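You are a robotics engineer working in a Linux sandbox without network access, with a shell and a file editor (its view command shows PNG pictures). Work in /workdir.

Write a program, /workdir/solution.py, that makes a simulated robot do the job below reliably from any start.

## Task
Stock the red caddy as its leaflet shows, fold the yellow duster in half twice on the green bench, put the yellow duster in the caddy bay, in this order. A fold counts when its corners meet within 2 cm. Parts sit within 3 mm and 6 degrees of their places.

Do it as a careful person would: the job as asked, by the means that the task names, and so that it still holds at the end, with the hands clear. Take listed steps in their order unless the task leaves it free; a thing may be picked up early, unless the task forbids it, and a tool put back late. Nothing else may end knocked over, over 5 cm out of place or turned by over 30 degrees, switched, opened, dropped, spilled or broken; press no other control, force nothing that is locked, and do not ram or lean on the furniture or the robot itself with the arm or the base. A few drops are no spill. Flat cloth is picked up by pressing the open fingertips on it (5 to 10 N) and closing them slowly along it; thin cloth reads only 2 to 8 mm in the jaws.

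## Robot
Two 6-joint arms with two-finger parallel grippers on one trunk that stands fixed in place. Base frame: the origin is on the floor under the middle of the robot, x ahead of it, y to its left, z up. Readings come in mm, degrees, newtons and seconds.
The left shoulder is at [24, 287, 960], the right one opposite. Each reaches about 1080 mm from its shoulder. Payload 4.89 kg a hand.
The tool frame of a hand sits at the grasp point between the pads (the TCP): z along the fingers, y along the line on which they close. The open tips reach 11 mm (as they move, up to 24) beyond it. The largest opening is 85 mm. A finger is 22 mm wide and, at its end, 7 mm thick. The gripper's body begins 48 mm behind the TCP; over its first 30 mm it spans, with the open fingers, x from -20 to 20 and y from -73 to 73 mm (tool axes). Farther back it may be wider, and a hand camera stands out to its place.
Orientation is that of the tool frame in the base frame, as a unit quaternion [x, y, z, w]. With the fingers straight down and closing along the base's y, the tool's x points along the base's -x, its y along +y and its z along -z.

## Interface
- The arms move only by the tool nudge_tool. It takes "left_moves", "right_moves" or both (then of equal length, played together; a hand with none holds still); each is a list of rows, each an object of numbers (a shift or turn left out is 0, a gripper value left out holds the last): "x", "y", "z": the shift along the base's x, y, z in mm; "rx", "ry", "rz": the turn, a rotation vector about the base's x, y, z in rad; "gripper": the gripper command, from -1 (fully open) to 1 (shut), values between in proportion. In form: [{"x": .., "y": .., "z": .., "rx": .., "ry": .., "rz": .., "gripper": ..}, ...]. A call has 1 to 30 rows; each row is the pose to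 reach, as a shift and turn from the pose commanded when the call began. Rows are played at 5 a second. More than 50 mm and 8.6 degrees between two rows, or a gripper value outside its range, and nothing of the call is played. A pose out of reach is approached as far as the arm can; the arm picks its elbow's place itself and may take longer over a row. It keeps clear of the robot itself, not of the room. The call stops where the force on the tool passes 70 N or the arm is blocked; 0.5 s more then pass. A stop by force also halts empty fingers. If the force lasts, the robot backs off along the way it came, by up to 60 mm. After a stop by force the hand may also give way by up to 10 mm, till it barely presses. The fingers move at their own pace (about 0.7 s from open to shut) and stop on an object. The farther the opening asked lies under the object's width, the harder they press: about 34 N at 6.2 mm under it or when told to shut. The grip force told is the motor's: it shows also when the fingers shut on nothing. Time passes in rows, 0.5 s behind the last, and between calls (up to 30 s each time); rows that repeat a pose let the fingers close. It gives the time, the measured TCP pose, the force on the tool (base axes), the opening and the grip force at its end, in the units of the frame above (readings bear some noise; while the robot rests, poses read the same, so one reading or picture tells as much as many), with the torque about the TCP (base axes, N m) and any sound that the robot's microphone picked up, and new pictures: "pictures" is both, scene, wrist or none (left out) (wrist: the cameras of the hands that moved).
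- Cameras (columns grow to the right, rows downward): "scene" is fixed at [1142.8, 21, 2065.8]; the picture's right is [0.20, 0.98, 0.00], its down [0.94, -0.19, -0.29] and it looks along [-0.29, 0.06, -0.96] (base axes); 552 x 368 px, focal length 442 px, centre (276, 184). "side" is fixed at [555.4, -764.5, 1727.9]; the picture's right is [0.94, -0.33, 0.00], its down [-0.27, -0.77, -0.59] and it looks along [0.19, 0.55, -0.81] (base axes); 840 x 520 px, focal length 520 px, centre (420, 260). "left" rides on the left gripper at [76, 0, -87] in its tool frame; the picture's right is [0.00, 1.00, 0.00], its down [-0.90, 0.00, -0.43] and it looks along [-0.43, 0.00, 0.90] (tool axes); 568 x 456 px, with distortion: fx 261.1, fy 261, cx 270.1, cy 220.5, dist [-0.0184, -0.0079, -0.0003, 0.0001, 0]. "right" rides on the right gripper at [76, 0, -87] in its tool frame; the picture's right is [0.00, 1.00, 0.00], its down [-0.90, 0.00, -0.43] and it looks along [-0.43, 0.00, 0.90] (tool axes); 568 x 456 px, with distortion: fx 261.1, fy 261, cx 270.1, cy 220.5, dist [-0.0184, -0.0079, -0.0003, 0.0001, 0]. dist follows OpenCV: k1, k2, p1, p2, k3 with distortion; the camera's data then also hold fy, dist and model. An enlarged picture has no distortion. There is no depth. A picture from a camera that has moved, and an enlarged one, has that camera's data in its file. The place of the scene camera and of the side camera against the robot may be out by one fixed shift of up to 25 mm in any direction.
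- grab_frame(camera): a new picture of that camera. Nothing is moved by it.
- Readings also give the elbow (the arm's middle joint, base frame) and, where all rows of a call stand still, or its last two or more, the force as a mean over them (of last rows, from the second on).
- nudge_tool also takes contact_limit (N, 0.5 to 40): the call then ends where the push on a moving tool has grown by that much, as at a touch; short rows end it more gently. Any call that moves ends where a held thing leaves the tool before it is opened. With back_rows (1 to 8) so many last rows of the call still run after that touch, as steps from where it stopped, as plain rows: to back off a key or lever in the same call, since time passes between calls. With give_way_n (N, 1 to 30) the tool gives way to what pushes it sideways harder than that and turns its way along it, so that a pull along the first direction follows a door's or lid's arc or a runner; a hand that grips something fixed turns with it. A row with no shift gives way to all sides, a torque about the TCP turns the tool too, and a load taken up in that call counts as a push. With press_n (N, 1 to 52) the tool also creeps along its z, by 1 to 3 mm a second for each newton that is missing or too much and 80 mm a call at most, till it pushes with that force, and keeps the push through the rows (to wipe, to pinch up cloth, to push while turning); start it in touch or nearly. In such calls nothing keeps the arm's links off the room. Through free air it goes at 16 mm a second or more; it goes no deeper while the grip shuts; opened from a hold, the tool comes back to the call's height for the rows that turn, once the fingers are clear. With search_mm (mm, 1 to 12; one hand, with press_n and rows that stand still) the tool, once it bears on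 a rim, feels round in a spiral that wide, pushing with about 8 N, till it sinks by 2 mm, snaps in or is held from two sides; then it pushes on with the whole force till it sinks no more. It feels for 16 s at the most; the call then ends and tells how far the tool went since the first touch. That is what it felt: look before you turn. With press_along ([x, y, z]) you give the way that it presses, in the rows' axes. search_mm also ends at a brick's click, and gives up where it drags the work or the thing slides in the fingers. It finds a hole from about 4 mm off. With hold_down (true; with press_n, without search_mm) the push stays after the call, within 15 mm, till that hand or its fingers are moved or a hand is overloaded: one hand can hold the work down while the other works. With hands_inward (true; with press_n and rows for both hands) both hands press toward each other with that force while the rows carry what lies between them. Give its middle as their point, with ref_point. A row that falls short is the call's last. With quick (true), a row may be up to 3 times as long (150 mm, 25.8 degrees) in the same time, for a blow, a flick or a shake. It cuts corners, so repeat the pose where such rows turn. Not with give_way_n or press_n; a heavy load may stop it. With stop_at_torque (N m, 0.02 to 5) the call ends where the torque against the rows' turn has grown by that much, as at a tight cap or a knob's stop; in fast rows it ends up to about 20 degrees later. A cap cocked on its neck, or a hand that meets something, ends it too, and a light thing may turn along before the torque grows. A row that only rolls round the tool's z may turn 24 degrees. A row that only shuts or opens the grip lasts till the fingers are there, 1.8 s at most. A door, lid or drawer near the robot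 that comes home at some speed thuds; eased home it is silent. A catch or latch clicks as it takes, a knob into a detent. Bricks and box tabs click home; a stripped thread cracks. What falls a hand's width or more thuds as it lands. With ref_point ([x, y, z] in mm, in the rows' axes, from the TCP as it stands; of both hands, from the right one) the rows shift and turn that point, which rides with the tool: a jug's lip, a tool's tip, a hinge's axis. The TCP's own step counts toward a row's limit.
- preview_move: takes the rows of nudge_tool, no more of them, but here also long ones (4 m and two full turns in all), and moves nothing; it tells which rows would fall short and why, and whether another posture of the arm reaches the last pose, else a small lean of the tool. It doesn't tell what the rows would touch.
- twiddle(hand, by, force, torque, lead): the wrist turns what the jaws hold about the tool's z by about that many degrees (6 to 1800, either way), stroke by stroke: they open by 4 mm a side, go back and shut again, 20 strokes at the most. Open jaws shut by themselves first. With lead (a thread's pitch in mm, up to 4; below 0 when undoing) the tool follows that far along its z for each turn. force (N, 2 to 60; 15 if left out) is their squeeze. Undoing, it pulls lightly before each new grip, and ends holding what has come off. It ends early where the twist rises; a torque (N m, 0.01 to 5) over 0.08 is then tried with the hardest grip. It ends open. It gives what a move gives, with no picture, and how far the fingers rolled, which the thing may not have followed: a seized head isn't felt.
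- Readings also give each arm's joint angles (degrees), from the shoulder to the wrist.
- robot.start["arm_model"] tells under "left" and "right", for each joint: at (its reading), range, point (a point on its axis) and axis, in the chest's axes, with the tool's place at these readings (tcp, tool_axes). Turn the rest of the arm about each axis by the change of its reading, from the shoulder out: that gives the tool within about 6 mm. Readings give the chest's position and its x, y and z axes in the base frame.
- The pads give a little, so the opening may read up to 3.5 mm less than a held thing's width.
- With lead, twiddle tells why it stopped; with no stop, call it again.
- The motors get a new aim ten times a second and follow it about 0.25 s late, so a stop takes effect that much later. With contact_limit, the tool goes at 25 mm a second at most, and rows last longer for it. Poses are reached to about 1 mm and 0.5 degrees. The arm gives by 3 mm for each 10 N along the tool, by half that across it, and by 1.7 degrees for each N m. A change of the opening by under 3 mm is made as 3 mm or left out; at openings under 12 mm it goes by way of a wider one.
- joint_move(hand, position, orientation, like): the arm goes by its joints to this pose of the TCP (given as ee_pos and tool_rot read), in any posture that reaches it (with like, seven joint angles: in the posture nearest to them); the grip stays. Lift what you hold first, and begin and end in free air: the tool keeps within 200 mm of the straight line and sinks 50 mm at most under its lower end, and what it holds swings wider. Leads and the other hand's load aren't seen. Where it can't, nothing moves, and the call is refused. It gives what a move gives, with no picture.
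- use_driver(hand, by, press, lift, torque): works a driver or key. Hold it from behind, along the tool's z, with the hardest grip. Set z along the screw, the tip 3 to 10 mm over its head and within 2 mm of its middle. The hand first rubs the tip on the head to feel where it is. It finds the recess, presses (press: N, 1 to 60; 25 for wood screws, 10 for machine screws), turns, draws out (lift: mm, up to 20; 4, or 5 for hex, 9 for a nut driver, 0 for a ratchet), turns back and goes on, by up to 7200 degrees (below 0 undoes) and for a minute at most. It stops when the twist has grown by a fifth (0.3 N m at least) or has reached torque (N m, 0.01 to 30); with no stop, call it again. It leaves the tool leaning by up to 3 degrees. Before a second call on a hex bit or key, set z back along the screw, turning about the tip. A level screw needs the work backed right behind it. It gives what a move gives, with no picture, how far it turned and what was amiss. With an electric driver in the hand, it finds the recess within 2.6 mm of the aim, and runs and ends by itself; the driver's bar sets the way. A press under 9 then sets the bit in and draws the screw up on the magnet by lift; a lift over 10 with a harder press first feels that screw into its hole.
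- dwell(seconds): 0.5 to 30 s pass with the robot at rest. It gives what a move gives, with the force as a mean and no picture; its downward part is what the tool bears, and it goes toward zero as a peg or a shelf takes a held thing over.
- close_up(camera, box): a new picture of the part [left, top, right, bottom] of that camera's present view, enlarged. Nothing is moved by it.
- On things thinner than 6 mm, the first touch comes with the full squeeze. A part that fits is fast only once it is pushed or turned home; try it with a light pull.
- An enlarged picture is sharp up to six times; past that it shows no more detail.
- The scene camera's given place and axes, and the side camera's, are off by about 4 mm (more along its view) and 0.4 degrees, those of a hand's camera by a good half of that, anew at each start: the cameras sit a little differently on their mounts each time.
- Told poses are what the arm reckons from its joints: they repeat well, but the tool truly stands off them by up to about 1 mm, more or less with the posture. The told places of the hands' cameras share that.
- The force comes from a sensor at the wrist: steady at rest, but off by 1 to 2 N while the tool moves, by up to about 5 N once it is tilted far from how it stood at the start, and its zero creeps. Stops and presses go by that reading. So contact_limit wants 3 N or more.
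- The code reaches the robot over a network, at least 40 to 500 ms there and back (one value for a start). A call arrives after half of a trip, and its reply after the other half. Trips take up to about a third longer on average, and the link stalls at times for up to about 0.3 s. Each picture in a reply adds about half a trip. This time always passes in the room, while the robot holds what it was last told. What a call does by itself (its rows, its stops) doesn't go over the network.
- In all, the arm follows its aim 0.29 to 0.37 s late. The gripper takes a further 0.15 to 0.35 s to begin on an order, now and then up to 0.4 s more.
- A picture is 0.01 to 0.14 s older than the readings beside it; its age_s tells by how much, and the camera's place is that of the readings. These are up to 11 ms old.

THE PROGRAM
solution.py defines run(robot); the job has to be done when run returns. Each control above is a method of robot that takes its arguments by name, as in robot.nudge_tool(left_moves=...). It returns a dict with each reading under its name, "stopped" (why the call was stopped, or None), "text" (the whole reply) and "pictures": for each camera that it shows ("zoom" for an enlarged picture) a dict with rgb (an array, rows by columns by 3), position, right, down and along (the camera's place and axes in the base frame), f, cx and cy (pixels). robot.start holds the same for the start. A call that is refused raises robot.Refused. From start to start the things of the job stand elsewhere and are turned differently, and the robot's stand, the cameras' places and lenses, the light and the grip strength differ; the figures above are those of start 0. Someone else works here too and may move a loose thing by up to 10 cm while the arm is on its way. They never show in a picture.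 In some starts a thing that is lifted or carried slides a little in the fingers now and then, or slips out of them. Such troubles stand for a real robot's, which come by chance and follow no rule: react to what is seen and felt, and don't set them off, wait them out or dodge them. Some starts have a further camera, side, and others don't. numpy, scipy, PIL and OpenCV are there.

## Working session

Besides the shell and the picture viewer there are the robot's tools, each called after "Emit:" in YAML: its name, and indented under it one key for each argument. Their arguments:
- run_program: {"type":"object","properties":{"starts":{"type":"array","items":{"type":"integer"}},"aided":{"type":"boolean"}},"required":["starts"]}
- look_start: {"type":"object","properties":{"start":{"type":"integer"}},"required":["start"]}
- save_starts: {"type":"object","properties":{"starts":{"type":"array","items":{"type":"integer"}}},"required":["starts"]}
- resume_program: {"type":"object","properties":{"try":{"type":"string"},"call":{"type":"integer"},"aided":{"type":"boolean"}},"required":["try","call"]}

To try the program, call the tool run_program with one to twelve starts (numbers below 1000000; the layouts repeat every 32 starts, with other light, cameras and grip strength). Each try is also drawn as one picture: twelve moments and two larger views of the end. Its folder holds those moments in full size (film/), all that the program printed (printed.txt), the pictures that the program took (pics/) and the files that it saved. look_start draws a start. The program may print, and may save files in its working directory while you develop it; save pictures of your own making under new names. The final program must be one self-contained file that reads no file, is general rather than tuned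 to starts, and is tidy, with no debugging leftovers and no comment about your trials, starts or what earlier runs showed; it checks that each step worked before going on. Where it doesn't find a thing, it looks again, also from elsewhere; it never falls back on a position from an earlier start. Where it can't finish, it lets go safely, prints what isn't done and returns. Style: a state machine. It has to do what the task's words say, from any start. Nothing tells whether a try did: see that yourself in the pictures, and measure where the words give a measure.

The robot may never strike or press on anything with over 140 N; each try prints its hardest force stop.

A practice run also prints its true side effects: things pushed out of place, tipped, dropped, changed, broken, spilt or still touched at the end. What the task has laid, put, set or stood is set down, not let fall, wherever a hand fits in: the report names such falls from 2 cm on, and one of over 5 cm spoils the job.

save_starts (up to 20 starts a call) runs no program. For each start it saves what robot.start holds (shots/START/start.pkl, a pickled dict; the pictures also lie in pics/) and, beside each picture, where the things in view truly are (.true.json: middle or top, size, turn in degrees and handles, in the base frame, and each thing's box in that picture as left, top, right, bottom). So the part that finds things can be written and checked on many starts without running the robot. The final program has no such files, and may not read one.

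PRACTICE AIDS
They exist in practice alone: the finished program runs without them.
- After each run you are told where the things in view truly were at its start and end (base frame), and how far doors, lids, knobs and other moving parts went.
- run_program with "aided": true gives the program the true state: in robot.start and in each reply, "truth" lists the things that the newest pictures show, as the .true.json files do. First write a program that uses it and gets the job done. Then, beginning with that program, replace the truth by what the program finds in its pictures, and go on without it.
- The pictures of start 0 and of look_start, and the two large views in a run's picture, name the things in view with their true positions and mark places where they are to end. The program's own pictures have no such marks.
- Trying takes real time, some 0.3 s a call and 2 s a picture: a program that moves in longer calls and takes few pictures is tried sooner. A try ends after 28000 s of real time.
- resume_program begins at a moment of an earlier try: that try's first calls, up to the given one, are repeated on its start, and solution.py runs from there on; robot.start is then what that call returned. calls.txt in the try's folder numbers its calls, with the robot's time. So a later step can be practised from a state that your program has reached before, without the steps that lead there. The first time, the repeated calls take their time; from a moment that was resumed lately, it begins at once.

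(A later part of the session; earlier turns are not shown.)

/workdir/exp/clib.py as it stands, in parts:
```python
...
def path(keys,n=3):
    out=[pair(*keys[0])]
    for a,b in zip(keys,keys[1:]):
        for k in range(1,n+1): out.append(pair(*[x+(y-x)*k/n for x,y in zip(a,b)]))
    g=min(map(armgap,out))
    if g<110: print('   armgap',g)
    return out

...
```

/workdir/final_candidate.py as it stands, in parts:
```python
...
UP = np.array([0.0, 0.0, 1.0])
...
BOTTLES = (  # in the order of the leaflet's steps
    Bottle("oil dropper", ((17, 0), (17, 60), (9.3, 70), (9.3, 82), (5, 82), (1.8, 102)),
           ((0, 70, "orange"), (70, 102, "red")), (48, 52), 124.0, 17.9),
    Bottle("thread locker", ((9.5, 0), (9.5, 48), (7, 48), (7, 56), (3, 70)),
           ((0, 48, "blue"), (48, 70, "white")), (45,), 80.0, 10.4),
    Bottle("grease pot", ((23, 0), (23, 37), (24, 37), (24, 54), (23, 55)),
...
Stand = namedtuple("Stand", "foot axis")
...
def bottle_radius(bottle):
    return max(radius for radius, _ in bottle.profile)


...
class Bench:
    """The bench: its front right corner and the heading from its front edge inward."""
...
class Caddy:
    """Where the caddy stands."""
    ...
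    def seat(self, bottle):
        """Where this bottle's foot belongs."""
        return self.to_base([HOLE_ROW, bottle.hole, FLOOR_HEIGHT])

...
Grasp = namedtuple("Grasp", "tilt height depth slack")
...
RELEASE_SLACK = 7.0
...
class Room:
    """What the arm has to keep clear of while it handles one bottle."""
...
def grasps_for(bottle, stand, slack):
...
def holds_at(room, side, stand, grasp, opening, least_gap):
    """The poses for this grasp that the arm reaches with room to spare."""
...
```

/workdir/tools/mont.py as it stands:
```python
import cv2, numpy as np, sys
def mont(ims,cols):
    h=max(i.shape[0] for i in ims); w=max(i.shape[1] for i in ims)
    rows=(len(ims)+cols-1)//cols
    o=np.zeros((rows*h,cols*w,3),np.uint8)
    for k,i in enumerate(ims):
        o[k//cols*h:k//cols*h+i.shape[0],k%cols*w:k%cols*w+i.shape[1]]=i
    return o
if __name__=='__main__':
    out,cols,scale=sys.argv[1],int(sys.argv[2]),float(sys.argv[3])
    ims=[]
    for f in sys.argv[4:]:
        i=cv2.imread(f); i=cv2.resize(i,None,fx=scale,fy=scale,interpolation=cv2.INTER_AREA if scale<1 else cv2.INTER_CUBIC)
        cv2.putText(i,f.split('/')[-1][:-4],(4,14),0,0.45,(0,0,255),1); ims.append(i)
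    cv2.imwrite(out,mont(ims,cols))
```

View /tmp/m.png

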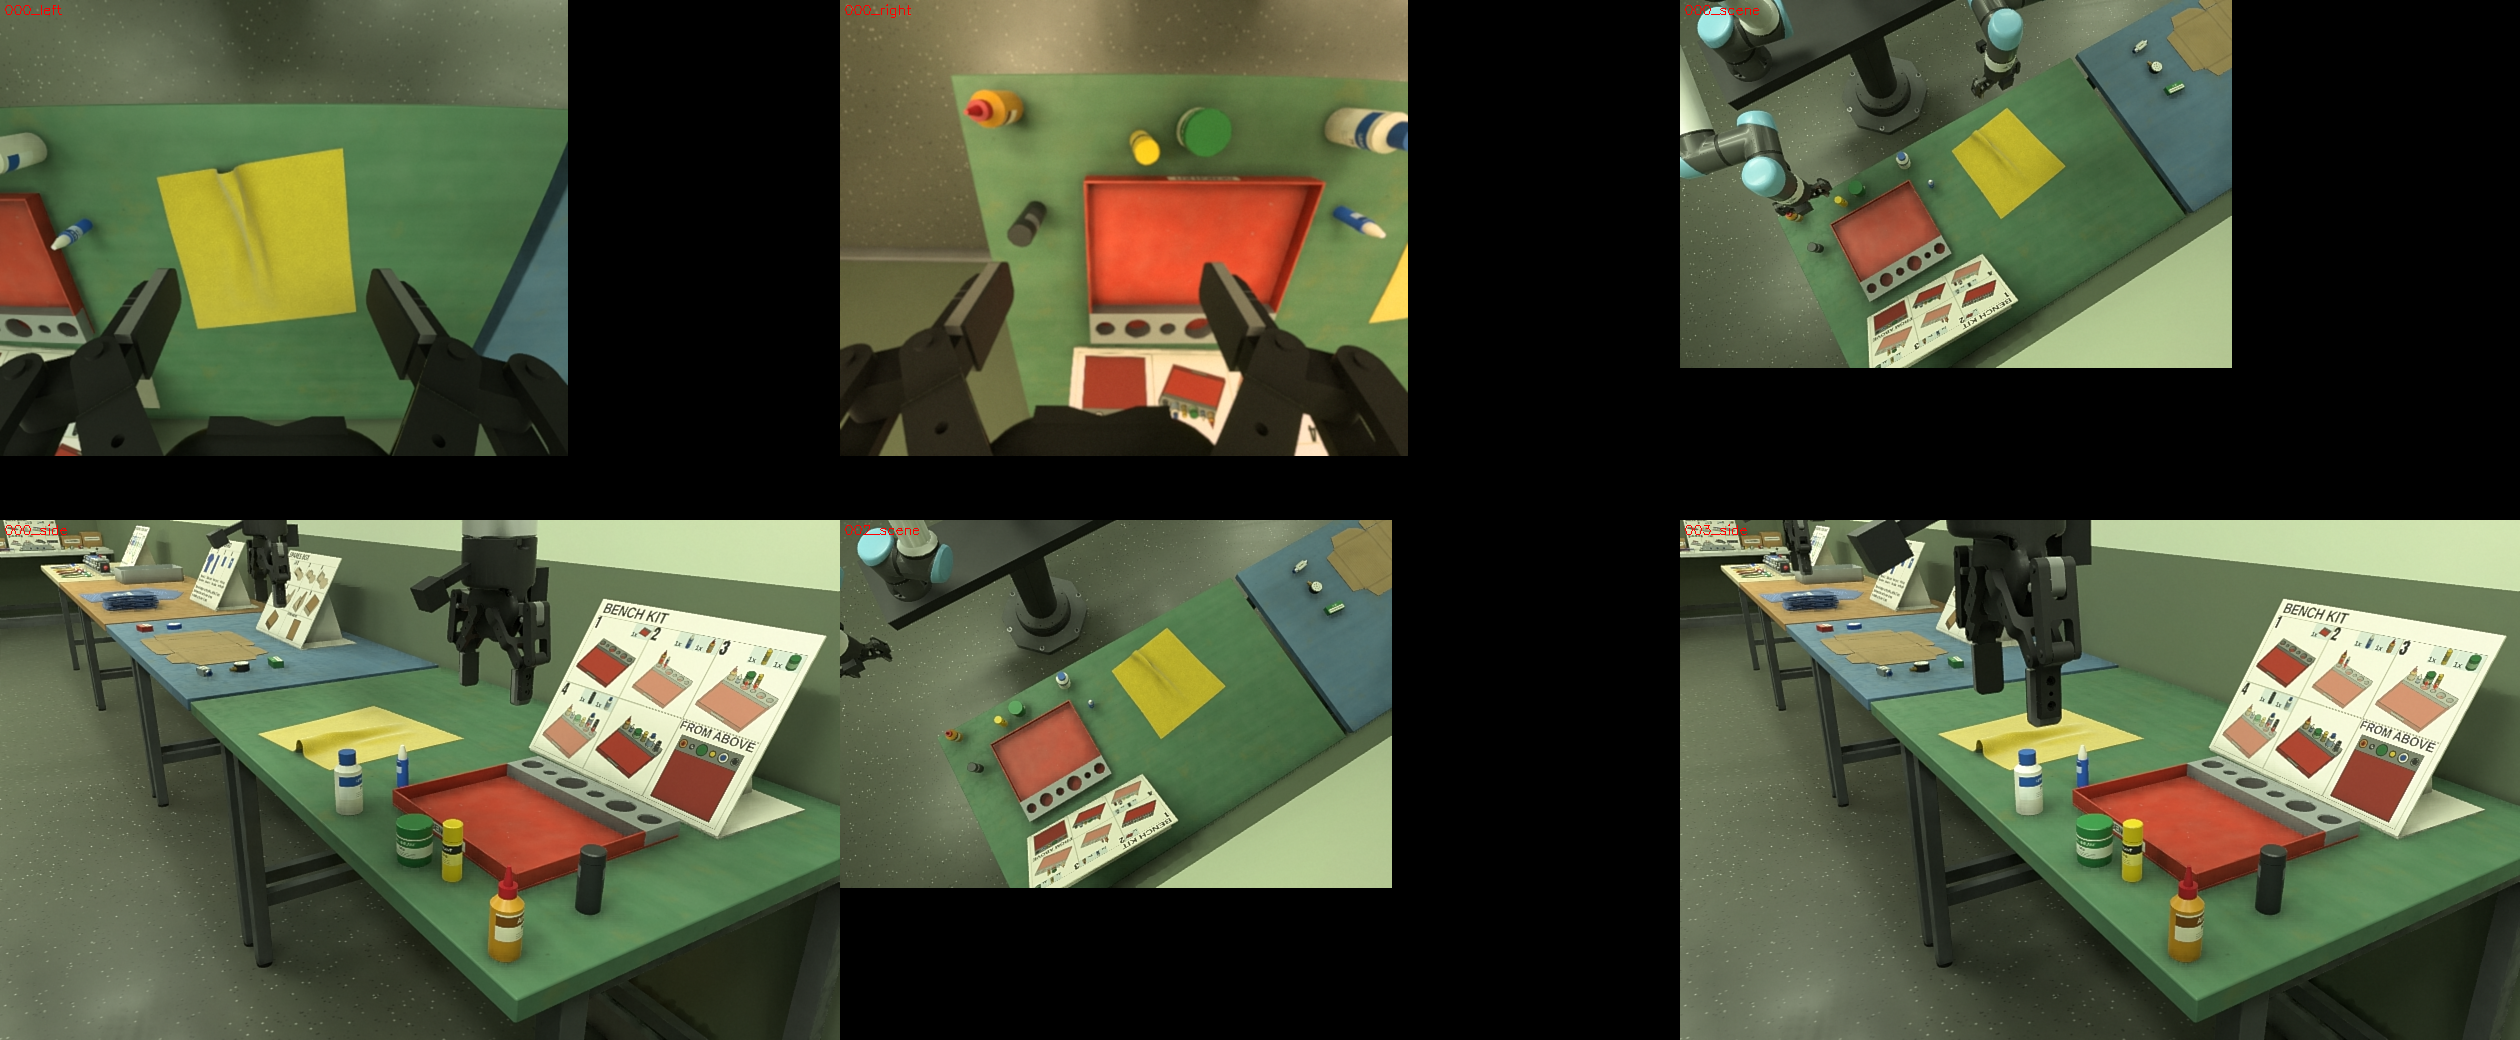

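```bash
cd /workdir && ls runs/061_start27/pics/*.png | sed 's/.*\///' | head -40 | tr '\n' ' '; python3 tools/mont.py /tmp/m.png 4 0.8 $(ls runs/061_start27/pics/*_right.png | sed -n '2p;4p;6,15p'); cat src/45_bottles.py
```

```text
000_left.png 000_right.png 000_scene.png 000_side.png 002_scene.png 003_side.png 006_right.png 009_right.png 011_right.png 014_right.png 018_left.png 021_left.png 026_right.png 029_right.png 043_right.png 046_right.png 048_right.png 065_right.png 067_right.png 083_right.png 085_right.png 100_right.png 102_right.png 117_right.png 119_right.png 134_right.png 137_right.png 151_right.png 154_right.png 168_right.png 170_right.png 185_right.png 187_right.png 199_right.png 201_right.png 216_right.png 218_right.png 232_right.png 234_right.png 248_right.png # ---------------------------------------------------------------- finding the bottles

def band_colour(bottle, height):
    return next(colour for _, top, colour in bottle.bands if height <= top)


def outline(bottle, feet, axes, eye):
    """For many stands at once, pieces of the bottle's outline: points, normals, lengths, colour."""
    offset = eye - feet
    along = (offset * axes).sum(axis=1, keepdims=True)
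    out = offset - along * axes + 1e-6
    away = np.linalg.norm(out, axis=1, keepdims=True)
    frame = np.stack([out / away, np.cross(axes, out / away), axes], axis=1)
    sight = np.hypot(away, along)
    profile = np.array([(0, 0), *bottle.profile, (0, bottle_height(bottle))], float)
    faces = unit(np.diff(profile, axis=0)[:, ::-1] * [1, -1])

    def placed(radial, axial, angles):
        local = np.broadcast_arrays(radial * np.cos(angles), radial * np.sin(angles), axial)
        return np.stack(local, axis=-1) @ frame

    for (radius, height), below, over in zip(profile[1:], faces, faces[1:]):
        if below[0] * over[1] - below[1] * over[0] > 0:
            angles = np.radians(np.arange(9.0, 360.0, 18.0))[None]
            lower, upper = (face[0] * (away * np.cos(angles) - radius) + face[1] * (along - height)
                            for face in (below, over))
            normal = unit(np.abs(upper)[..., None] * below + np.abs(lower)[..., None] * over)
            length = 0.314 * radius * np.sqrt(1 - (away / sight * np.sin(angles)) ** 2) * (lower * upper < 0)
            yield (feet[:, None] + placed(radius, height, angles), placed(normal[..., 0], normal[..., 1], angles),
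                   length, band_colour(bottle, height))
    for (r0, h0), (r1, h1), face in zip(profile, profile[1:], faces):
        if h1 - h0 > 4:
            count = int((h1 - h0) / 7) + 1
            shares = np.repeat((np.arange(count) + 0.5) / count, 2)[None]
            cosine = (r0 - face[1] * (along - h0) / face[0]) / away
            angles = np.arccos(cosine.clip(-1, 1)) * np.tile([1, -1], count)
            length = (h1 - h0) / count * away / sight * (np.abs(cosine) < 1) * np.ones_like(shares)
            yield (feet[:, None] + placed(r0 + shares * (r1 - r0), h0 + shares * (h1 - h0), angles),
                   placed(face[0], face[1], angles), length, band_colour(bottle, h1))


def match(bottle, feet, axes, views, slack):
    """How well each stand fits the views, 0 to 1: the right colour inside an edge, all around."""
    total, length = 0.0, 0.0
    for view in views:
        width = max(slack, 1.1 * np.linalg.norm(view.eye - feet.mean(axis=0)) / view.focal[0])
        for points, normals, lengths, colour in outline(bottle, feet, axes, view.eye):
            inner, outer, deep = (view.project(points + step * normals) for step in (-width, width, -width - 1.5))
            inside, outside = sample(view.rgb, inner), sample(view.rgb, outer)
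            step = np.linalg.norm(inside - outside, axis=2) / (np.linalg.norm(inside + outside, axis=2) + 40)
            own = sample(view.likeness[colour], deep)
            fit = own * (1 - 0.6 * sample(view.likeness[colour], outer)) * step / (step + 0.07)
            lengths = lengths * sample(view.free, inner) * sample(view.free, outer)
            total, length = total + (fit * lengths).sum(axis=1), length + lengths.sum(axis=1)
    return total / np.maximum(length, 3.5 * bottle_radius(bottle) * len(views) ** 0.5)


def least_match(bottle):
    """From this match on a bottle counts as seen; white and black turn up in the rack and in shadows too."""
    return 0.23 if bottle.bands[0][2] in ("white", "black") else 0.14


def refine(bottle, stand, views, shifts, turns=(), rounds=(5.0, 3.0, 1.8, 1.0, 0.6, 0.35, 0.2)):
    """The best stand near this one, shifted along and turned about the given axes, and its match."""
    half = bottle_height(bottle) / 2
    basis = np.array([(*shift, 0, 0, 0) for shift in shifts] + [(0, 0, 0, *(axis / half)) for axis in turns])
    count = 20 * len(basis) ** 2
    chance = np.random.default_rng(0)
    centre, axis = stand.foot + half * stand.axis, stand.axis
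    for spread in rounds:
        moves = np.vstack([np.zeros(6), spread * chance.normal(size=(count, len(basis))) @ basis])
        centres, axes = centre + moves[:, :3], unit(axis + np.cross(moves[:, 3:], axis))
        best = np.argsort(-match(bottle, centres - half * axes, axes, views, 0.8 * spread))[:len(basis) + 1]
        centre, axis = centres[best].mean(axis=0), unit(axes[best].mean(axis=0))
    stand = Stand(centre - half * axis, axis)
    return stand, float(match(bottle, stand.foot[None], axis[None], views, 1.2)[0])


def best_of(stands_and_matches):
    return max(stands_and_matches, key=lambda found: found[1])


def turned_over(bottle, stand):
    """The stand with the bottle's body in the same place and its top the other way."""
    return Stand(stand.foot + bottle.bands[0][1] * stand.axis, -stand.axis)


def best_places(bottle, centres, axes, views, count):
    """The stands that match best among these, no two of them alike."""
    feet = centres - bottle_height(bottle) / 2 * axes
    scores = np.concatenate([match(bottle, feet[k:k + 2000], axes[k:k + 2000], views, 4.0)
                             for k in range(0, len(feet), 2000)])
    chosen = []
    for _ in range(count):
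        k = scores.argmax()
        chosen.append(Stand(feet[k], axes[k]))
        scores[(np.linalg.norm(centres - centres[k], axis=1) < 14) & (axes @ axes[k] > 0.85)] = -1
    return chosen


def coloured(bottle, views, centres, most):
    """The indices of the places that look most like the bottle."""
    colours = {colour for _, _, colour in bottle.bands}
    spots = centres[:, None] + 0.5 * bottle_radius(bottle) * np.vstack([np.eye(3), -np.eye(3)])
    looks = sum(mean_colour(views, colour, spots) for colour in colours - {"red"}).mean(axis=1)
    return np.argsort(-looks)[:min(most, max((looks > 0.15).sum(), 1))]


def find_standing(bottle, views, room, places):
    """The bottle standing upright at one of the places or near it, and its match."""
    half = bottle_height(bottle) / 2
    centres = np.column_stack([places[:, :2], room.caddy.ground(places) + half])
    centres = centres[coloured(bottle, views, centres, 5000)]
    stands = best_places(bottle, centres, np.tile(UP, (len(centres), 1)), views, 3)
    found = [refine(bottle, stand, views, np.eye(3)[:2]) for stand in stands]
    return best_of((stand, fit * (room.bench.inset(stand.foot) > 0)) for stand, fit in found)


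def find_fallen(bottle, views, room, places):
    """The bottle lying or leaning at one of the places or near it, and its match."""
    caddy, half, radius = room.caddy, bottle_height(bottle) / 2, bottle.profile[0][0]
    centres, axes = [], []
    for tilt in (25, 50, 70, 90):
        sin, cos = np.sin(np.radians(tilt)), np.cos(np.radians(tilt))
        spots = np.column_stack([places[:, :2], np.full(len(places), BENCH_Z + 3 + half * cos + radius * sin)])
        if tilt < 90:
            spots = spots[caddy.covers(spots, half)]
        if len(spots):
            spots = spots[coloured(bottle, views, spots, 250)]
            for heading in range(0, 360, 18):
                centres.append(spots)
                axes.append(np.tile(sin * toward(heading) + cos * UP, (len(spots), 1)))
    stands = best_places(bottle, np.vstack(centres), np.vstack(axes), views, 5)

    def refined(guess):
        found, fit = refine(bottle, guess, views, np.eye(3), across(guess.axis), (5, 4, 3, 2, 1.3, 0.8, 0.5, 0.3))
        skin = bottle_points(bottle, found)
        if 0.25 < abs(found.axis[2]) < 0.99:  # leaning is unlikely, the more so with nothing to lean on
            fit *= 0.85 if room.things.query(skin)[0].min() < 7 else 0.65
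        on_bench = room.bench.inset(middle_of(bottle, found)) > 0
        return found, fit * on_bench * max(1 - 3 * caddy.buries(skin).mean(), 0.0)

    stand, score = best_of(map(refined, stands))
    stand, score = best_of([(stand, score), refined(turned_over(bottle, stand))])
    middle = middle_of(bottle, stand)
    resting = caddy.ground(middle) + radius
    if abs(stand.axis[2]) > 0.2 or abs(middle[2] - resting) > 5:
        return stand, score
    flat = Stand(np.append(middle[:2], resting) - half * level(stand.axis), level(stand.axis))
    return best_of([(stand, score - 0.03), refine(bottle, flat, views, np.eye(3)[:2], [UP])])


def label_sense(bottle, stand, views):
    """Above zero if the label's band is seen where this stand has it, below zero if at the other end."""
    if bottle.name not in LABEL_BANDS:
        return 1.0
    low, high, shade = LABEL_BANDS[bottle.name]
    ring = ring_around(stand.axis, 36)
    heights = np.linspace(low, high, 5)
    bands = [stand.foot + band[:, None, None] * stand.axis + bottle.profile[0][0] * ring
             for band in (heights, bottle_height(bottle) - heights)]
    total, weight = 0.0, 1e-6
    for view in views:
        facing = [((unit(view.eye - band) * ring).sum(axis=2) - 0.3).clip(min=0) * view.shows(band) for band in bands]
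        light = [np.log(sample(view.rgb, view.project(band))[..., 0] + 1) for band in bands]
        total += (np.minimum(*facing) * (light[0] - light[1])).sum()
        weight += np.minimum(*facing).sum()
    return shade * total / weight


def seat_match(bottle, views, caddy):
    """How far from its hole the part of a bottle that stands out of the rack is seen, and its match."""
    sunk = HOLE_RIM_HEIGHT - FLOOR_HEIGHT
    part = bottle._replace(profile=tuple((radius, max(height - sunk, 0.0)) for radius, height in bottle.profile),
                           bands=tuple((low - sunk, top - sunk, colour) for low, top, colour in bottle.bands))
    stand, score = refine(part, Stand(caddy.seat(bottle) + sunk * UP, UP), views, np.eye(3)[:2])
    return span(stand.foot, caddy.seat(bottle)), score


def around(point, radius, step=5.0):
    """Places on the bench around a point."""
    offsets = np.arange(-radius, radius + 0.1, step)
    places = grid(offsets, offsets, [0.0])
    return above(point, 0.0) + places[np.linalg.norm(places, axis=1) <= radius]
```

View /tmp/m.png

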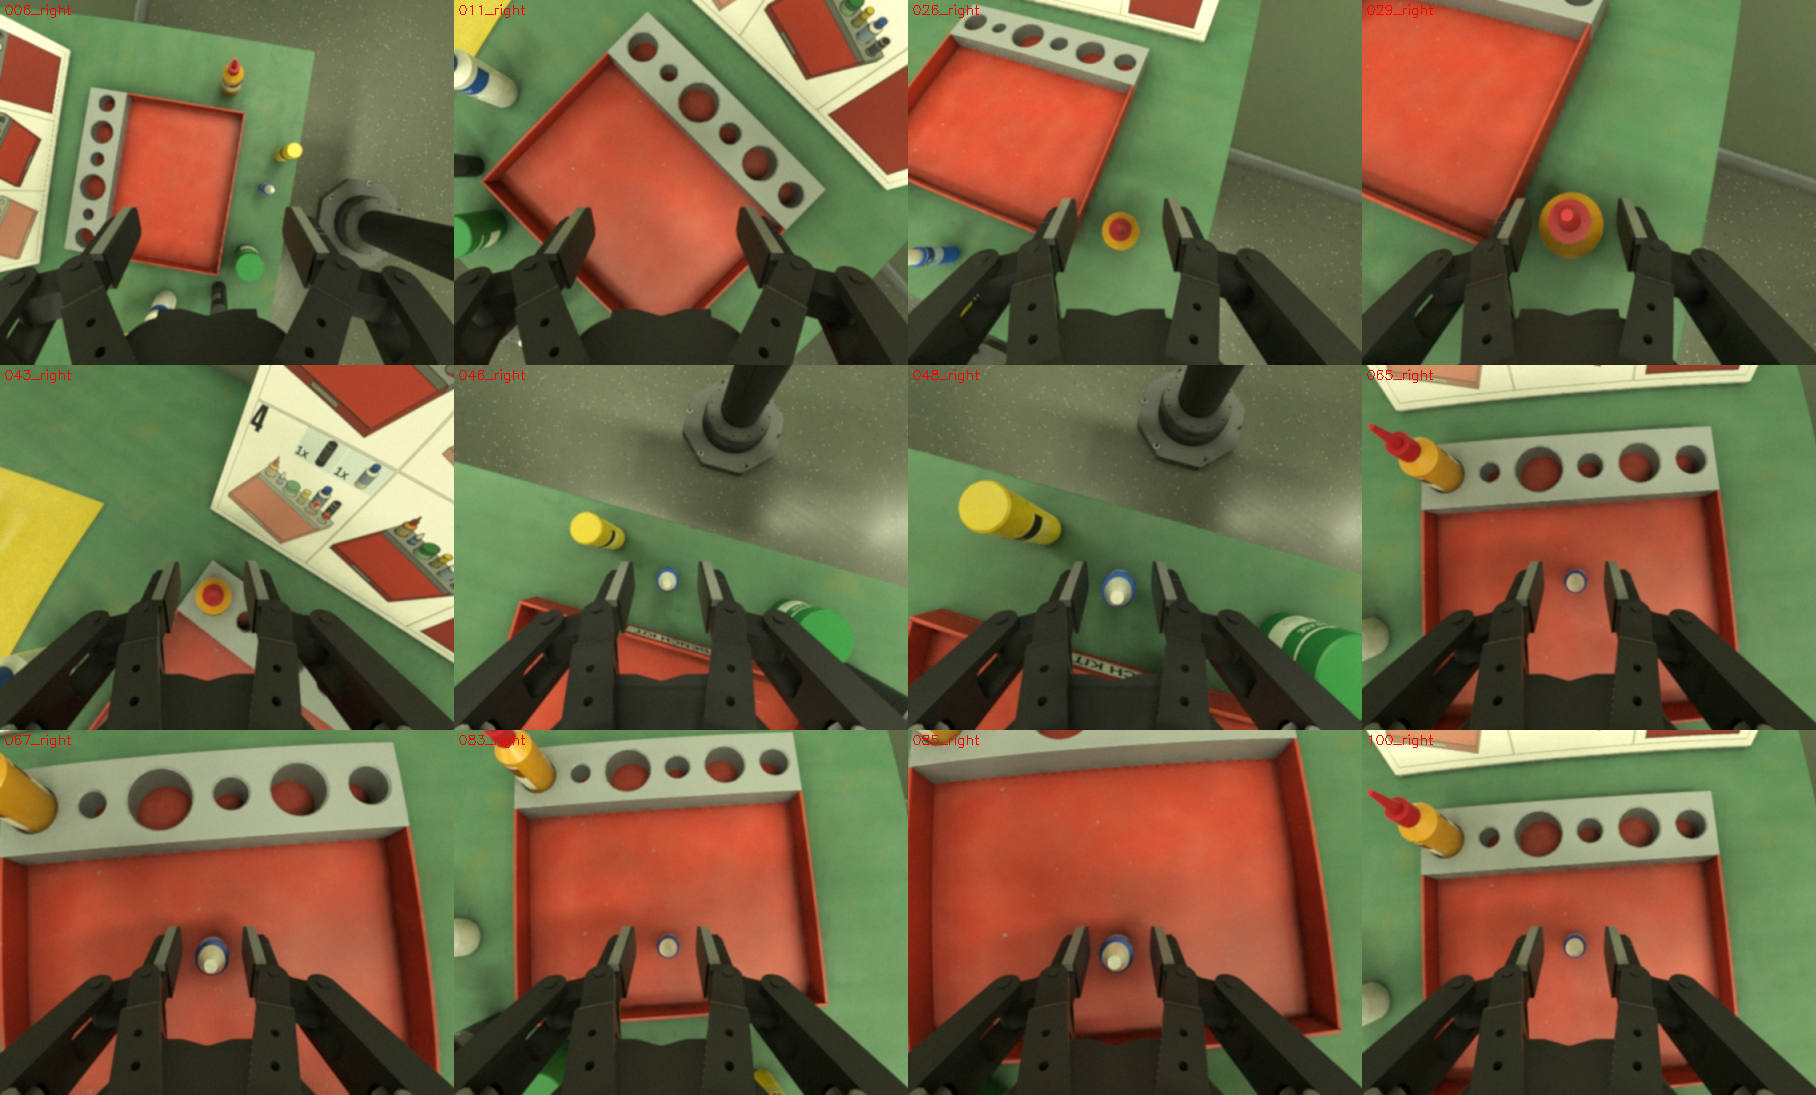

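```bash
cd /workdir && cat src/30_plan.py; ls tools; ls shots | wc -l
```

```text
# ---------------------------------------------------------------- planning a bottle's way

# A grasp: the fingers' tilt to the bottle's axis, the height on the bottle, how far beyond the
# TCP the axis passes, and how much wider than the bottle the jaws come down on it.
Grasp = namedtuple("Grasp", "tilt height depth slack")
Hold = namedtuple("Hold", "pose gap strain")
Plan = namedtuple("Plan", "score side grasp pick place goal")
RELEASE_SLACK = 7.0
SLIDE_ALLOWANCE = 20.0  # how far a bottle can slide down in the jaws without leaving them


def grasp_pose(stand, ahead, grasp):
    rot = tool_axes(ahead, grasp.tilt, stand.axis)
    return Pose(stand.foot + grasp.height * stand.axis - grasp.depth * rot[:, 2], rot)


class Room:
    """What the arm has to keep clear of while it handles one bottle."""

    def __init__(self, caddy, bench, others):
        self.caddy, self.bench = caddy, bench
        self.bottles = np.vstack([np.zeros((1, 3))] + [bottle_points(*other) for other in others.items()])
        self.fixed = caddy_points(caddy)
        self.coarse = np.vstack([self.bottles[::5], self.fixed[::5]])
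        self.things = KDTree(np.vstack([self.bottles, self.fixed]))

    def gap(self, side, pose, opening):
        """The room around the arm; close to the bench and the caddy a small gap will do."""
        floor = self.caddy.ground(pose.pos).clip(max=BENCH_Z + FLOOR_HEIGHT)
        gap = 5 * (min(lowest_point(pose, opening), lowest_point(pose, opening - 20)) - floor)
        if gap < 0:
            return gap
        ends = np.vstack(posture(side, pose).links)
        lowest_link = ends[self.bench.depth(ends) > -60, 2].min(initial=np.inf)
        return min(gap, hand_gap(pose, opening, self.bottles), 3 * hand_gap(pose, opening, self.fixed),
                   link_gap(side, pose, self.coarse) / 2, (lowest_link - 48 - BENCH_Z) / 2)


def grasps_for(bottle, stand, slack):
    if upright(stand):
        return [Grasp(tilt, height, 6.0, slack) for tilt in (30, 36, 42, 22, 12) for height in bottle.grips]
    heights = (bottle.grips[0] - 4, 0.4 * bottle_height(bottle))
    tilts = (30, 44, 58, 66, 76, 90, 108, 126) if stand.axis[2] > -0.5 else (120, 135, 150)
    return [Grasp(tilt, height, depth, slack)
            for tilt in tilts for height in heights for depth in (6.0, 11.0, 16.0, 21.0)]


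def holds_at(room, side, stand, grasp, opening, least_gap):
    """The poses for this grasp that the arm reaches with room to spare."""
    found = []
    for ahead in ring_around(stand.axis, 45 if upright(stand) else 24):
        pose = grasp_pose(stand, ahead, grasp)
        if pose.rot[2, 2] < -0.35 and reachable(side, pose) and reachable(side, shifted(pose, 70 * UP)):
            arm, gap = posture(side, pose), min(room.gap(side, pose, opening), 12.0)
            strain = max(arm.stretch - 790, 0) / 8 + abs(arm.sway) / 25 + max(abs(arm.roll) - 163, 0) / 4
            if gap > least_gap:
                found.append(Hold(pose, gap, strain))
    return found


def joins(side, pick, place):
    """Whether the wrist can turn straight from one pose to the other."""
    path = [shifted(blend(pick, place, share), 70 * UP) for share in np.linspace(0, 1, 9)]
    rolls = [posture(side, pose).roll for pose in path]
    return all(reachable(side, pose) for pose in path) and np.abs(np.diff(rolls)).max() < 60


def plan_move(room, side, bottle, stand, goals, slack, least_gap):
    """The best way for this hand to take a bottle from its stand to one of the goals, or None."""
    best = None
    width = 2 * bottle_radius(bottle)
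    own_skin = bottle_points(bottle, stand)
    for grasp in grasps_for(bottle, stand, slack):
        picks = [pick for pick in holds_at(room, side, stand, grasp, width + slack, least_gap)
                 if hand_gap(pick.pose, width + slack, own_skin) > 3
                 and hand_gap(pick.pose, width, room.things.data) > 1]
        for goal in goals if picks else []:
            places = holds_at(room, side, goal, grasp, width + RELEASE_SLACK, least_gap)
            cost = abs(grasp.tilt - 30) / 8 + grasp.depth / 3 + 4 * (not room.caddy.covers(goal.foot))
            pairs = [(min(pick.gap, place.gap) + 0.2 * (pick.gap + place.gap) - pick.strain - place.strain - cost,
                      pick.pose, place.pose) for pick, place in product(picks, places)]
            for score, pick, place in sorted(pairs, key=lambda pair: -pair[0]):
                if best and score <= best.score:
                    break
                if joins(side, pick, place):
                    best = Plan(score, side, grasp, pick, place, goal)
    return best


def spare_stands(room, bottle, lying=()):
    """Clear places in the bay and in front of it, for a bottle to stand, or to lie at these headings."""
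    caddy, half = room.caddy, bottle_height(bottle) / 2
    spots = caddy.to_base(np.vstack([grid([-40, 30], [-70, 0, 70], [FLOOR_HEIGHT]), grid([-165], [-80, 80], [0])]))
    clear = 45 + half * bool(lying)
    spots = [spot for spot in spots
             if np.linalg.norm(room.bottles - spot, axis=1).min() > clear and room.bench.inset(spot) > clear]
    if not lying:
        return [Stand(spot, UP) for spot in spots]
    return [Stand(spot + bottle_radius(bottle) * UP - half * axis, axis)
            for spot in spots for axis in map(toward, lying)]


def first_plan(room, bottle, stand, goal_sets):
    """A plan to the first set of goals that can be served, with ample room if there is any."""
    for goals, (slack, least_gap), side in product(goal_sets, ((20.0, 4.0), (10.0, 2.0)), ("right", "left")):
        plan = plan_move(room, side, bottle, stand, goals, slack, least_gap)
        if plan:
            return plan
    return None


def plan_roll(room, bottle, stand):
    """A hand, its pose with the shut fingertips on a lying bottle, and a stroke that rolls it clear."""
    body = stand.foot + bottle.bands[0][1] / 2 * stand.axis
    way = left_of(level(stand.axis))
    if room.caddy.ground(body) > BENCH_Z + FLOOR_HEIGHT:
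        way = -way if way @ room.caddy.ahead > 0 else way
        safe = way @ room.caddy.ahead < -0.6  # off the rack only into the bay
    else:
        way = max((way, -way), key=lambda way: room.things.query(body + 30 * way)[0])
        safe = room.bench.inset(body + 30 * way) > 15
    for behind, side, camera_side in product((7.0, 2.0, -3.0), ("right", "left"), (way, -way)):
        pose = leaned(side, body + bottle.profile[0][0] * UP - behind * way, tool_axes(camera_side, 0))
        if safe and reachable(side, pose) and room.gap(side, pose, 0.0) > 3:
            return side, pose, 2 * (behind + 10) * way
    raise Setback(f"no hand can roll the {bottle.name} clear")


def viewpoint(room, side, target, distance, heading, tilt):
    """The reachable pose nearest to this heading and tilt from which the camera looks at the target."""
    choices = sorted((abs(h) + abs(t), h, t) for h in range(-90, 91, 10) for t in range(-10, 46, 5))
    for _, h, t in choices:
        rot = tool_axes(toward(heading + h), tilt + t)
        pose = Pose(target - rot @ (CAMERA_ON_TOOL + distance * CAMERA_SIGHT), rot)
        if (reachable(side, pose) and posture(side, pose).stretch < 800
                and room.gap(side, pose, WIDEST_OPENING) > 15):
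            return pose
    raise Setback(f"the {side} hand finds no place to look from")


def low_route(room, side, bottle, held, corners):
    """Poses along the corners, each no higher than hand and bottle need to pass over things."""
    width = 2 * bottle_radius(bottle)
    skin = bottle_points(bottle, held, step=12.0, count=10)
    wanted = min(10.0, room.gap(side, corners[0], width) - 1, room.gap(side, corners[-1], width) - 1)

    def passes(pose):
        points = pose.pos + skin @ pose.rot.T
        points = np.vstack([points, points - SLIDE_ALLOWANCE * UP])
        return (points[:, 2].min() > BENCH_Z + FLOOR_HEIGHT + 3 and room.things.query(points)[0].min() > 11
                and room.gap(side, pose, width) > wanted)

    route = [corners[0]]
    for a, b in zip(corners, corners[1:]):
        count = int(max(span(a.pos, b.pos) / 18, np.linalg.norm(rotation_between(a.rot, b.rot)) / 0.12)) + 1
        route += [blend(a, b, (k + 1) / count) for k in range(count)]
    lifts = [next((lift for lift in range(0, 160, 5) if passes(shifted(pose, lift * UP))), 160)
             for pose in route]
    lifts = ndimage.maximum_filter1d(lifts, 3, mode="nearest")
    return [shifted(pose, lift * UP) for pose, lift in zip(route, lifts)]


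def carry_route(room, side, bottle, held, pick, place):
    """The lowest of a few ways from over the pick to over the place."""
    caddy = room.caddy
    doorstep = shifted(place, -60 * caddy.ahead)
    inner = np.array([BAY_HALF[0] - 60, BAY_HALF[1] - 60, 0.0])
    in_bay = caddy.to_base(caddy.to_local(pick.pos).clip(-inner, inner))
    detour = Pose(np.append(in_bay[:2], pick.pos[2]), pick.rot)
    routes = [low_route(room, side, bottle, held, corners)
              for corners in ([pick, doorstep, place], [pick, detour, doorstep, place], [pick, place])]
    routes = [route for route in routes if all(reachable(side, pose) for pose in route)] or routes[-1:]
    return min(routes, key=lambda route: sum(pose.pos[2] - pick.pos[2] - 25 for pose in route))


S.py
bot.py
bot2.py
botv.py
cal.py
cl.py
col.py
common.py
dims.py
ds.py
ed.py
edge.py
idx.py
last.sh
lay.py
mont.py
n.sh
pl.py
r.py
res.py
show.sh
st.py
sum.py
t.py
t1.py
tb.py
tc.py
tf.py
tg.py
tplan.py
tr.py
ts.py
ts2.py
ts3.py
tw.py
unroll.py
22
```

```bash
cd /workdir && cat tools/S.py; cat > /tmp/p.py <<'E'
import sys; sys.path.insert(0,'/workdir/tools')
import glob
exec(''.join(open(f).read() for f in sorted(glob.glob('/workdir/src/[1-8]*.py'))))
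# which seats can be served, for a range of caddy places
def seatplaces(c,bi,slack=20,least=2):
    b=BOTTLES[bi]; bench=Bench((c.origin[0]-227,c.origin[1]-300),0)
    room=Room(c,bench,{o:Stand(c.seat(o),UP) for o in BOTTLES[:bi]}); goal=Stand(c.seat(b),UP); out={}
    for side in ('right','left'):
        H=[(g,h) for g in grasps_for(b,goal,slack) for h in holds_at(room,side,goal,g,2*bottle_radius(b)+RELEASE_SLACK,least)]
        out[side]=(len(H),round(max([h.gap for g,h in H],default=0),1))
    return out
for cx in (824,872,873,874,876):
  for cy in (-90,-140,-190,-290):
    c=Caddy(cx,cy,0); print(cx,cy,[tuple(seatplaces(c,i).values()) for i in range(6)])
E
time python3 /tmp/p.py
```

```text
import glob
exec(''.join(open(f).read() for f in sorted(glob.glob('/workdir/src/[1-8]*.py'))))
824 -90 [((40, 12.0), (84, 12.0)), ((8, 6.9), (0, 0)), ((25, 12.0), (0, 0)), ((52, 11.6), (5, 9.0)), ((68, 12.0), (0, 0)), ((65, 12.0), (0, 0))]
824 -140 [((76, 12.0), (48, 12.0)), ((12, 8.9), (0, 0)), ((31, 12.0), (0, 0)), ((69, 12.0), (0, 0)), ((79, 12.0), (0, 0)), ((71, 12.0), (0, 0))]
824 -190 [((92, 12.0), (26, 12.0)), ((16, 9.4), (0, 0)), ((37, 12.0), (0, 0)), ((88, 12.0), (0, 0)), ((90, 12.0), (0, 0)), ((75, 12.0), (0, 0))]
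824 -290 [((151, 12.0), (0, 0)), ((24, 11.4), (0, 0)), ((51, 12.0), (0, 0)), ((112, 12.0), (0, 0)), ((101, 12.0), (0, 0)), ((80, 12.0), (0, 0))]
872 -90 [((2, 12.0), (27, 12.0)), ((0, 0), (0, 0)), ((10, 12.0), (0, 0)), ((17, 6.7), (0, 0)), ((36, 12.0), (0, 0)), ((32, 12.0), (0, 0))]
872 -140 [((20, 12.0), (6, 12.0)), ((1, 2.1), (0, 0)), ((13, 12.0), (0, 0)), ((25, 6.7), (0, 0)), ((42, 12.0), (0, 0)), ((33, 12.0), (0, 0))]
872 -190 [((38, 12.0), (0, 0)), ((3, 4.2), (0, 0)), ((18, 12.0), (0, 0)), ((35, 8.8), (0, 0)), ((43, 12.0), (0, 0)), ((34, 12.0), (0, 0))]
872 -290 [((80, 12.0), (0, 0)), ((8, 6.1), (0, 0)), ((22, 12.0), (0, 0)), ((53, 12.0), (0, 0)), ((43, 12.0), (0, 0)), ((29, 10.6), (0, 0))]
873 -90 [((2, 12.0), (24, 12.0)), ((0, 0), (0, 0)), ((10, 12.0), (0, 0)), ((16, 6.7), (0, 0)), ((36, 12.0), (0, 0)), ((30, 12.0), (0, 0))]
873 -140 [((20, 12.0), (4, 12.0)), ((1, 2.1), (0, 0)), ((13, 12.0), (0, 0)), ((24, 6.7), (0, 0)), ((41, 12.0), (0, 0)), ((33, 12.0), (0, 0))]
873 -190 [((35, 12.0), (0, 0)), ((3, 4.2), (0, 0)), ((18, 12.0), (0, 0)), ((33, 7.5), (0, 0)), ((42, 12.0), (0, 0)), ((33, 11.5), (0, 0))]
873 -290 [((78, 12.0), (0, 0)), ((8, 6.1), (0, 0)), ((22, 12.0), (0, 0)), ((50, 11.5), (0, 0)), ((42, 12.0), (0, 0)), ((29, 10.6), (0, 0))]
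874 -90 [((2, 12.0), (24, 12.0)), ((0, 0), (0, 0)), ((9, 12.0), (0, 0)), ((16, 6.7), (0, 0)), ((35, 12.0), (0, 0)), ((29, 10.6), (0, 0))]
874 -140 [((20, 12.0), (4, 12.0)), ((1, 2.1), (0, 0)), ((13, 12.0), (0, 0)), ((24, 6.7), (0, 0)), ((39, 12.0), (0, 0)), ((32, 12.0), (0, 0))]
874 -190 [((34, 12.0), (0, 0)), ((3, 4.2), (0, 0)), ((18, 12.0), (0, 0)), ((32, 7.1), (0, 0)), ((42, 12.0), (0, 0)), ((32, 11.5), (0, 0))]
874 -290 [((78, 12.0), (0, 0)), ((7, 6.1), (0, 0)), ((21, 12.0), (0, 0)), ((48, 11.5), (0, 0)), ((42, 12.0), (0, 0)), ((29, 10.6), (0, 0))]
876 -90 [((0, 0), (19, 12.0)), ((0, 0), (0, 0)), ((9, 12.0), (0, 0)), ((16, 6.7), (0, 0)), ((34, 12.0), (0, 0)), ((27, 10.6), (0, 0))]
876 -140 [((18, 12.0), (4, 12.0)), ((1, 2.1), (0, 0)), ((13, 12.0), (0, 0)), ((24, 6.7), (0, 0)), ((37, 12.0), (0, 0)), ((30, 11.5), (0, 0))]
876 -190 [((32, 12.0), (0, 0)), ((3, 4.2), (0, 0)), ((17, 12.0), (0, 0)), ((30, 7.1), (0, 0)), ((40, 12.0), (0, 0)), ((31, 11.5), (0, 0))]
876 -290 [((75, 12.0), (0, 0)), ((6, 4.9), (0, 0)), ((20, 12.0), (0, 0)), ((47, 11.5), (0, 0)), ((39, 12.0), (0, 0)), ((29, 10.6), (0, 0))]
real	0m21.103s
user	0m21.130s
sys	0m0.108s
```

```bash
cd /workdir && cat > /tmp/p.py <<'E'
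import glob
exec(''.join(open(f).read() for f in sorted(glob.glob('/workdir/src/[1-8]*.py'))))
def seatplaces(c,order,k,tilts,slack=20,least=2):
    b=BOTTLES[order[k]]; bench=Bench((c.origin[0]-227,c.origin[1]-300),0)
    room=Room(c,bench,{BOTTLES[o]:Stand(c.seat(BOTTLES[o]),UP) for o in order[:k]}); goal=Stand(c.seat(b),UP); out=[]
    for side in ('right','left'):
        s=''
        for t in tilts:
            H=[h for hh in b.grips for h in holds_at(room,side,goal,Grasp(t,hh,6.,slack),2*bottle_radius(b)+RELEASE_SLACK,least)]
            s+='%2d/%-2.0f '%(len(H),max([h.gap for h in H],default=0))
        out.append(s)
    return ' | '.join(out)
T=(22,30,36,42,48,54,60)
for cx,cy in ((874,-90),(874,-140),(874,-290),(824,-90),(900,-60)):
    c=Caddy(cx,cy,0); print(cx,cy)
    for order in ((0,1),(1,0)):
        for k in (0,1): print('   ',order,BOTTLES[order[k]].name[:6],seatplaces(c,order,k,T))
    for k in (2,3,4,5): print('          ',BOTTLES[k].name[:6],seatplaces(c,range(6),k,T))
E
time python3 /tmp/p.py
```

```text
874 -90
    (0, 1) oil dr  0/0   0/0   0/0   2/12  4/12  8/12  4/11  |  0/0   0/0  10/12 14/12 14/12 16/12 14/12 
    (0, 1) thread  0/0   0/0   0/0   0/0   0/0   1/2   0/0   |  0/0   0/0   0/0   0/0   0/0   0/0   0/0  
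    (1, 0) thread  0/0   0/0   3/11  6/12  6/12  5/12  2/9   |  0/0   0/0   0/0   3/11  4/12  4/12  3/12 
    (1, 0) oil dr  0/0   0/0   0/0   0/0   0/0   0/0   0/0   |  0/0   0/0   6/7   9/10  7/10 10/12 10/12 
           grease  0/0   1/5   3/12  5/12  5/12  6/12  3/12  |  0/0   0/0   0/0   0/0   0/0   0/0   0/0  
           sealan  0/0   3/2   4/4   9/7   9/8  12/11 11/11  |  0/0   0/0   0/0   0/0   0/0   0/0   0/0  
           leak t  5/8   8/12 10/12 12/12 12/12 12/12 14/12  |  0/0   0/0   0/0   0/0   0/0   0/0   0/0  
           graphi  6/7   7/9   8/11  8/10 10/12 10/12 11/12  |  0/0   0/0   0/0   0/0   0/0   0/0   0/0  
874 -140
    (0, 1) oil dr  0/0   0/0   8/12 12/12 12/12 12/12  7/12  |  0/0   0/0   0/0   4/12  8/12  6/12  6/12 
    (0, 1) thread  0/0   0/0   0/0   1/2   1/4   2/4   1/3   |  0/0   0/0   0/0   0/0   0/0   0/0   0/0  
    (1, 0) thread  0/0   2/10  6/11  8/12  9/12  9/12  4/12  |  0/0   0/0   0/0   0/0   0/0   1/12  2/10 
    (1, 0) oil dr  0/0   0/0   0/0   0/0   0/0   0/0   0/0   |  0/0   0/0   0/0   4/4   5/7   6/8   6/8  
           grease  0/0   3/12  4/12  6/12  5/12  7/12  5/12  |  0/0   0/0   0/0   0/0   0/0   0/0   0/0  
           sealan  0/0   5/4   8/7  11/7  13/9  13/11 12/11  |  0/0   0/0   0/0   0/0   0/0   0/0   0/0  
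           leak t  8/12  8/12 10/12 13/12 12/12 12/12 14/12  |  0/0   0/0   0/0   0/0   0/0   0/0   0/0  
           graphi  6/7   9/12  8/11  9/12 10/12 10/12 11/12  |  0/0   0/0   0/0   0/0   0/0   0/0   0/0  
874 -290
    (0, 1) oil dr 12/12 20/12 24/12 22/12 26/12 22/12 18/12  |  0/0   0/0   0/0   0/0   0/0   0/0   0/0  
    (0, 1) thread  1/3   1/3   2/5   3/6   2/6   3/6   2/5   |  0/0   0/0   0/0   0/0   0/0   0/0   0/0  
    (1, 0) thread  8/12 10/11 12/11 13/12 13/12 13/12  7/12  |  0/0   0/0   0/0   0/0   0/0   0/0   0/0  
    (1, 0) oil dr  0/0   1/3   3/2   3/3   3/5   2/4   4/4   |  0/0   0/0   0/0   0/0   0/0   0/0   0/0  
           grease  4/12  5/12  5/12  7/12  6/12  7/12  5/12  |  0/0   0/0   0/0   0/0   0/0   0/0   0/0  
           sealan  7/7  12/10 12/9  17/11 18/9  16/11 15/11  |  0/0   0/0   0/0   0/0   0/0   0/0   0/0  
           leak t 10/12 10/12 10/12 12/12 10/12 12/12 14/12  |  0/0   0/0   0/0   0/0   0/0   0/0   0/0  
           graphi  6/7   7/9   8/11  8/10  8/10  8/9   9/10  |  0/0   0/0   0/0   0/0   0/0   0/0   0/0  
824 -90
    (0, 1) oil dr  0/0   8/12 16/12 16/12 20/12 20/12 14/12  | 12/12 20/12 24/12 28/12 26/12 24/12 22/12 
    (0, 1) thread  0/0   2/6   3/7   3/6   3/8   4/8   3/8   |  0/0   0/0   0/0   0/0   0/0   0/0   0/0  
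    (1, 0) thread  4/12 10/10 11/11 12/12 12/12 11/12  8/12  |  0/0   8/11  9/11 10/12 10/12 11/12  9/12 
    (1, 0) oil dr  0/0   0/0   1/2   0/0   0/0   0/0   0/0   |  6/9  10/12 12/12 15/12 13/12 14/12 14/12 
           grease  5/12  6/12  6/12  8/12  7/12  8/12  5/12  |  0/0   0/0   0/0   0/0   0/0   0/0   0/0  
           sealan  9/10 13/11 14/12 16/12 17/12 17/12 18/12  |  0/0   0/0   0/0   5/9   6/9   3/6   3/4  
           leak t 14/12 14/12 14/12 16/12 16/12 16/12 18/12  |  0/0   0/0   0/0   0/0   0/0   0/0   0/0  
           graphi 14/12 13/12 12/12 14/12 14/12 14/12 14/12  |  0/0   0/0   0/0   0/0   0/0   0/0   0/0  
900 -60
    (0, 1) oil dr  0/0   0/0   0/0   0/0   0/0   0/0   0/0   |  0/0   0/0   2/12  8/12 10/12 11/12  7/12 
    (0, 1) thread  0/0   0/0   0/0   0/0   0/0   0/0   0/0   |  0/0   0/0   0/0   0/0   0/0   0/0   0/0  
    (1, 0) thread  0/0   0/0   0/0   0/0   0/0   0/0   0/0   |  0/0   0/0   0/0   1/10  3/12  2/12  2/12 
    (1, 0) oil dr  0/0   0/0   0/0   0/0   0/0   0/0   0/0   |  0/0   0/0   0/0   5/4   5/7   6/8   6/8  
           grease  0/0   0/0   0/0   2/5   2/8   3/8   0/0   |  0/0   0/0   0/0   0/0   0/0   0/0   0/0  
           sealan  0/0   0/0   1/2   3/3   3/4   6/6   6/7   |  0/0   0/0   0/0   0/0   0/0   0/0   0/0  
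           leak t  0/0   1/4   6/10 10/12  8/12  8/12 10/12  |  0/0   0/0   0/0   0/0   0/0   0/0   0/0  
           graphi  0/0   3/4   4/5   6/7   6/7   8/9   9/10  |  0/0   0/0   0/0   0/0   0/0   0/0   0/0  
real	0m11.785s
user	0m11.874s
sys	0m0.067s
```

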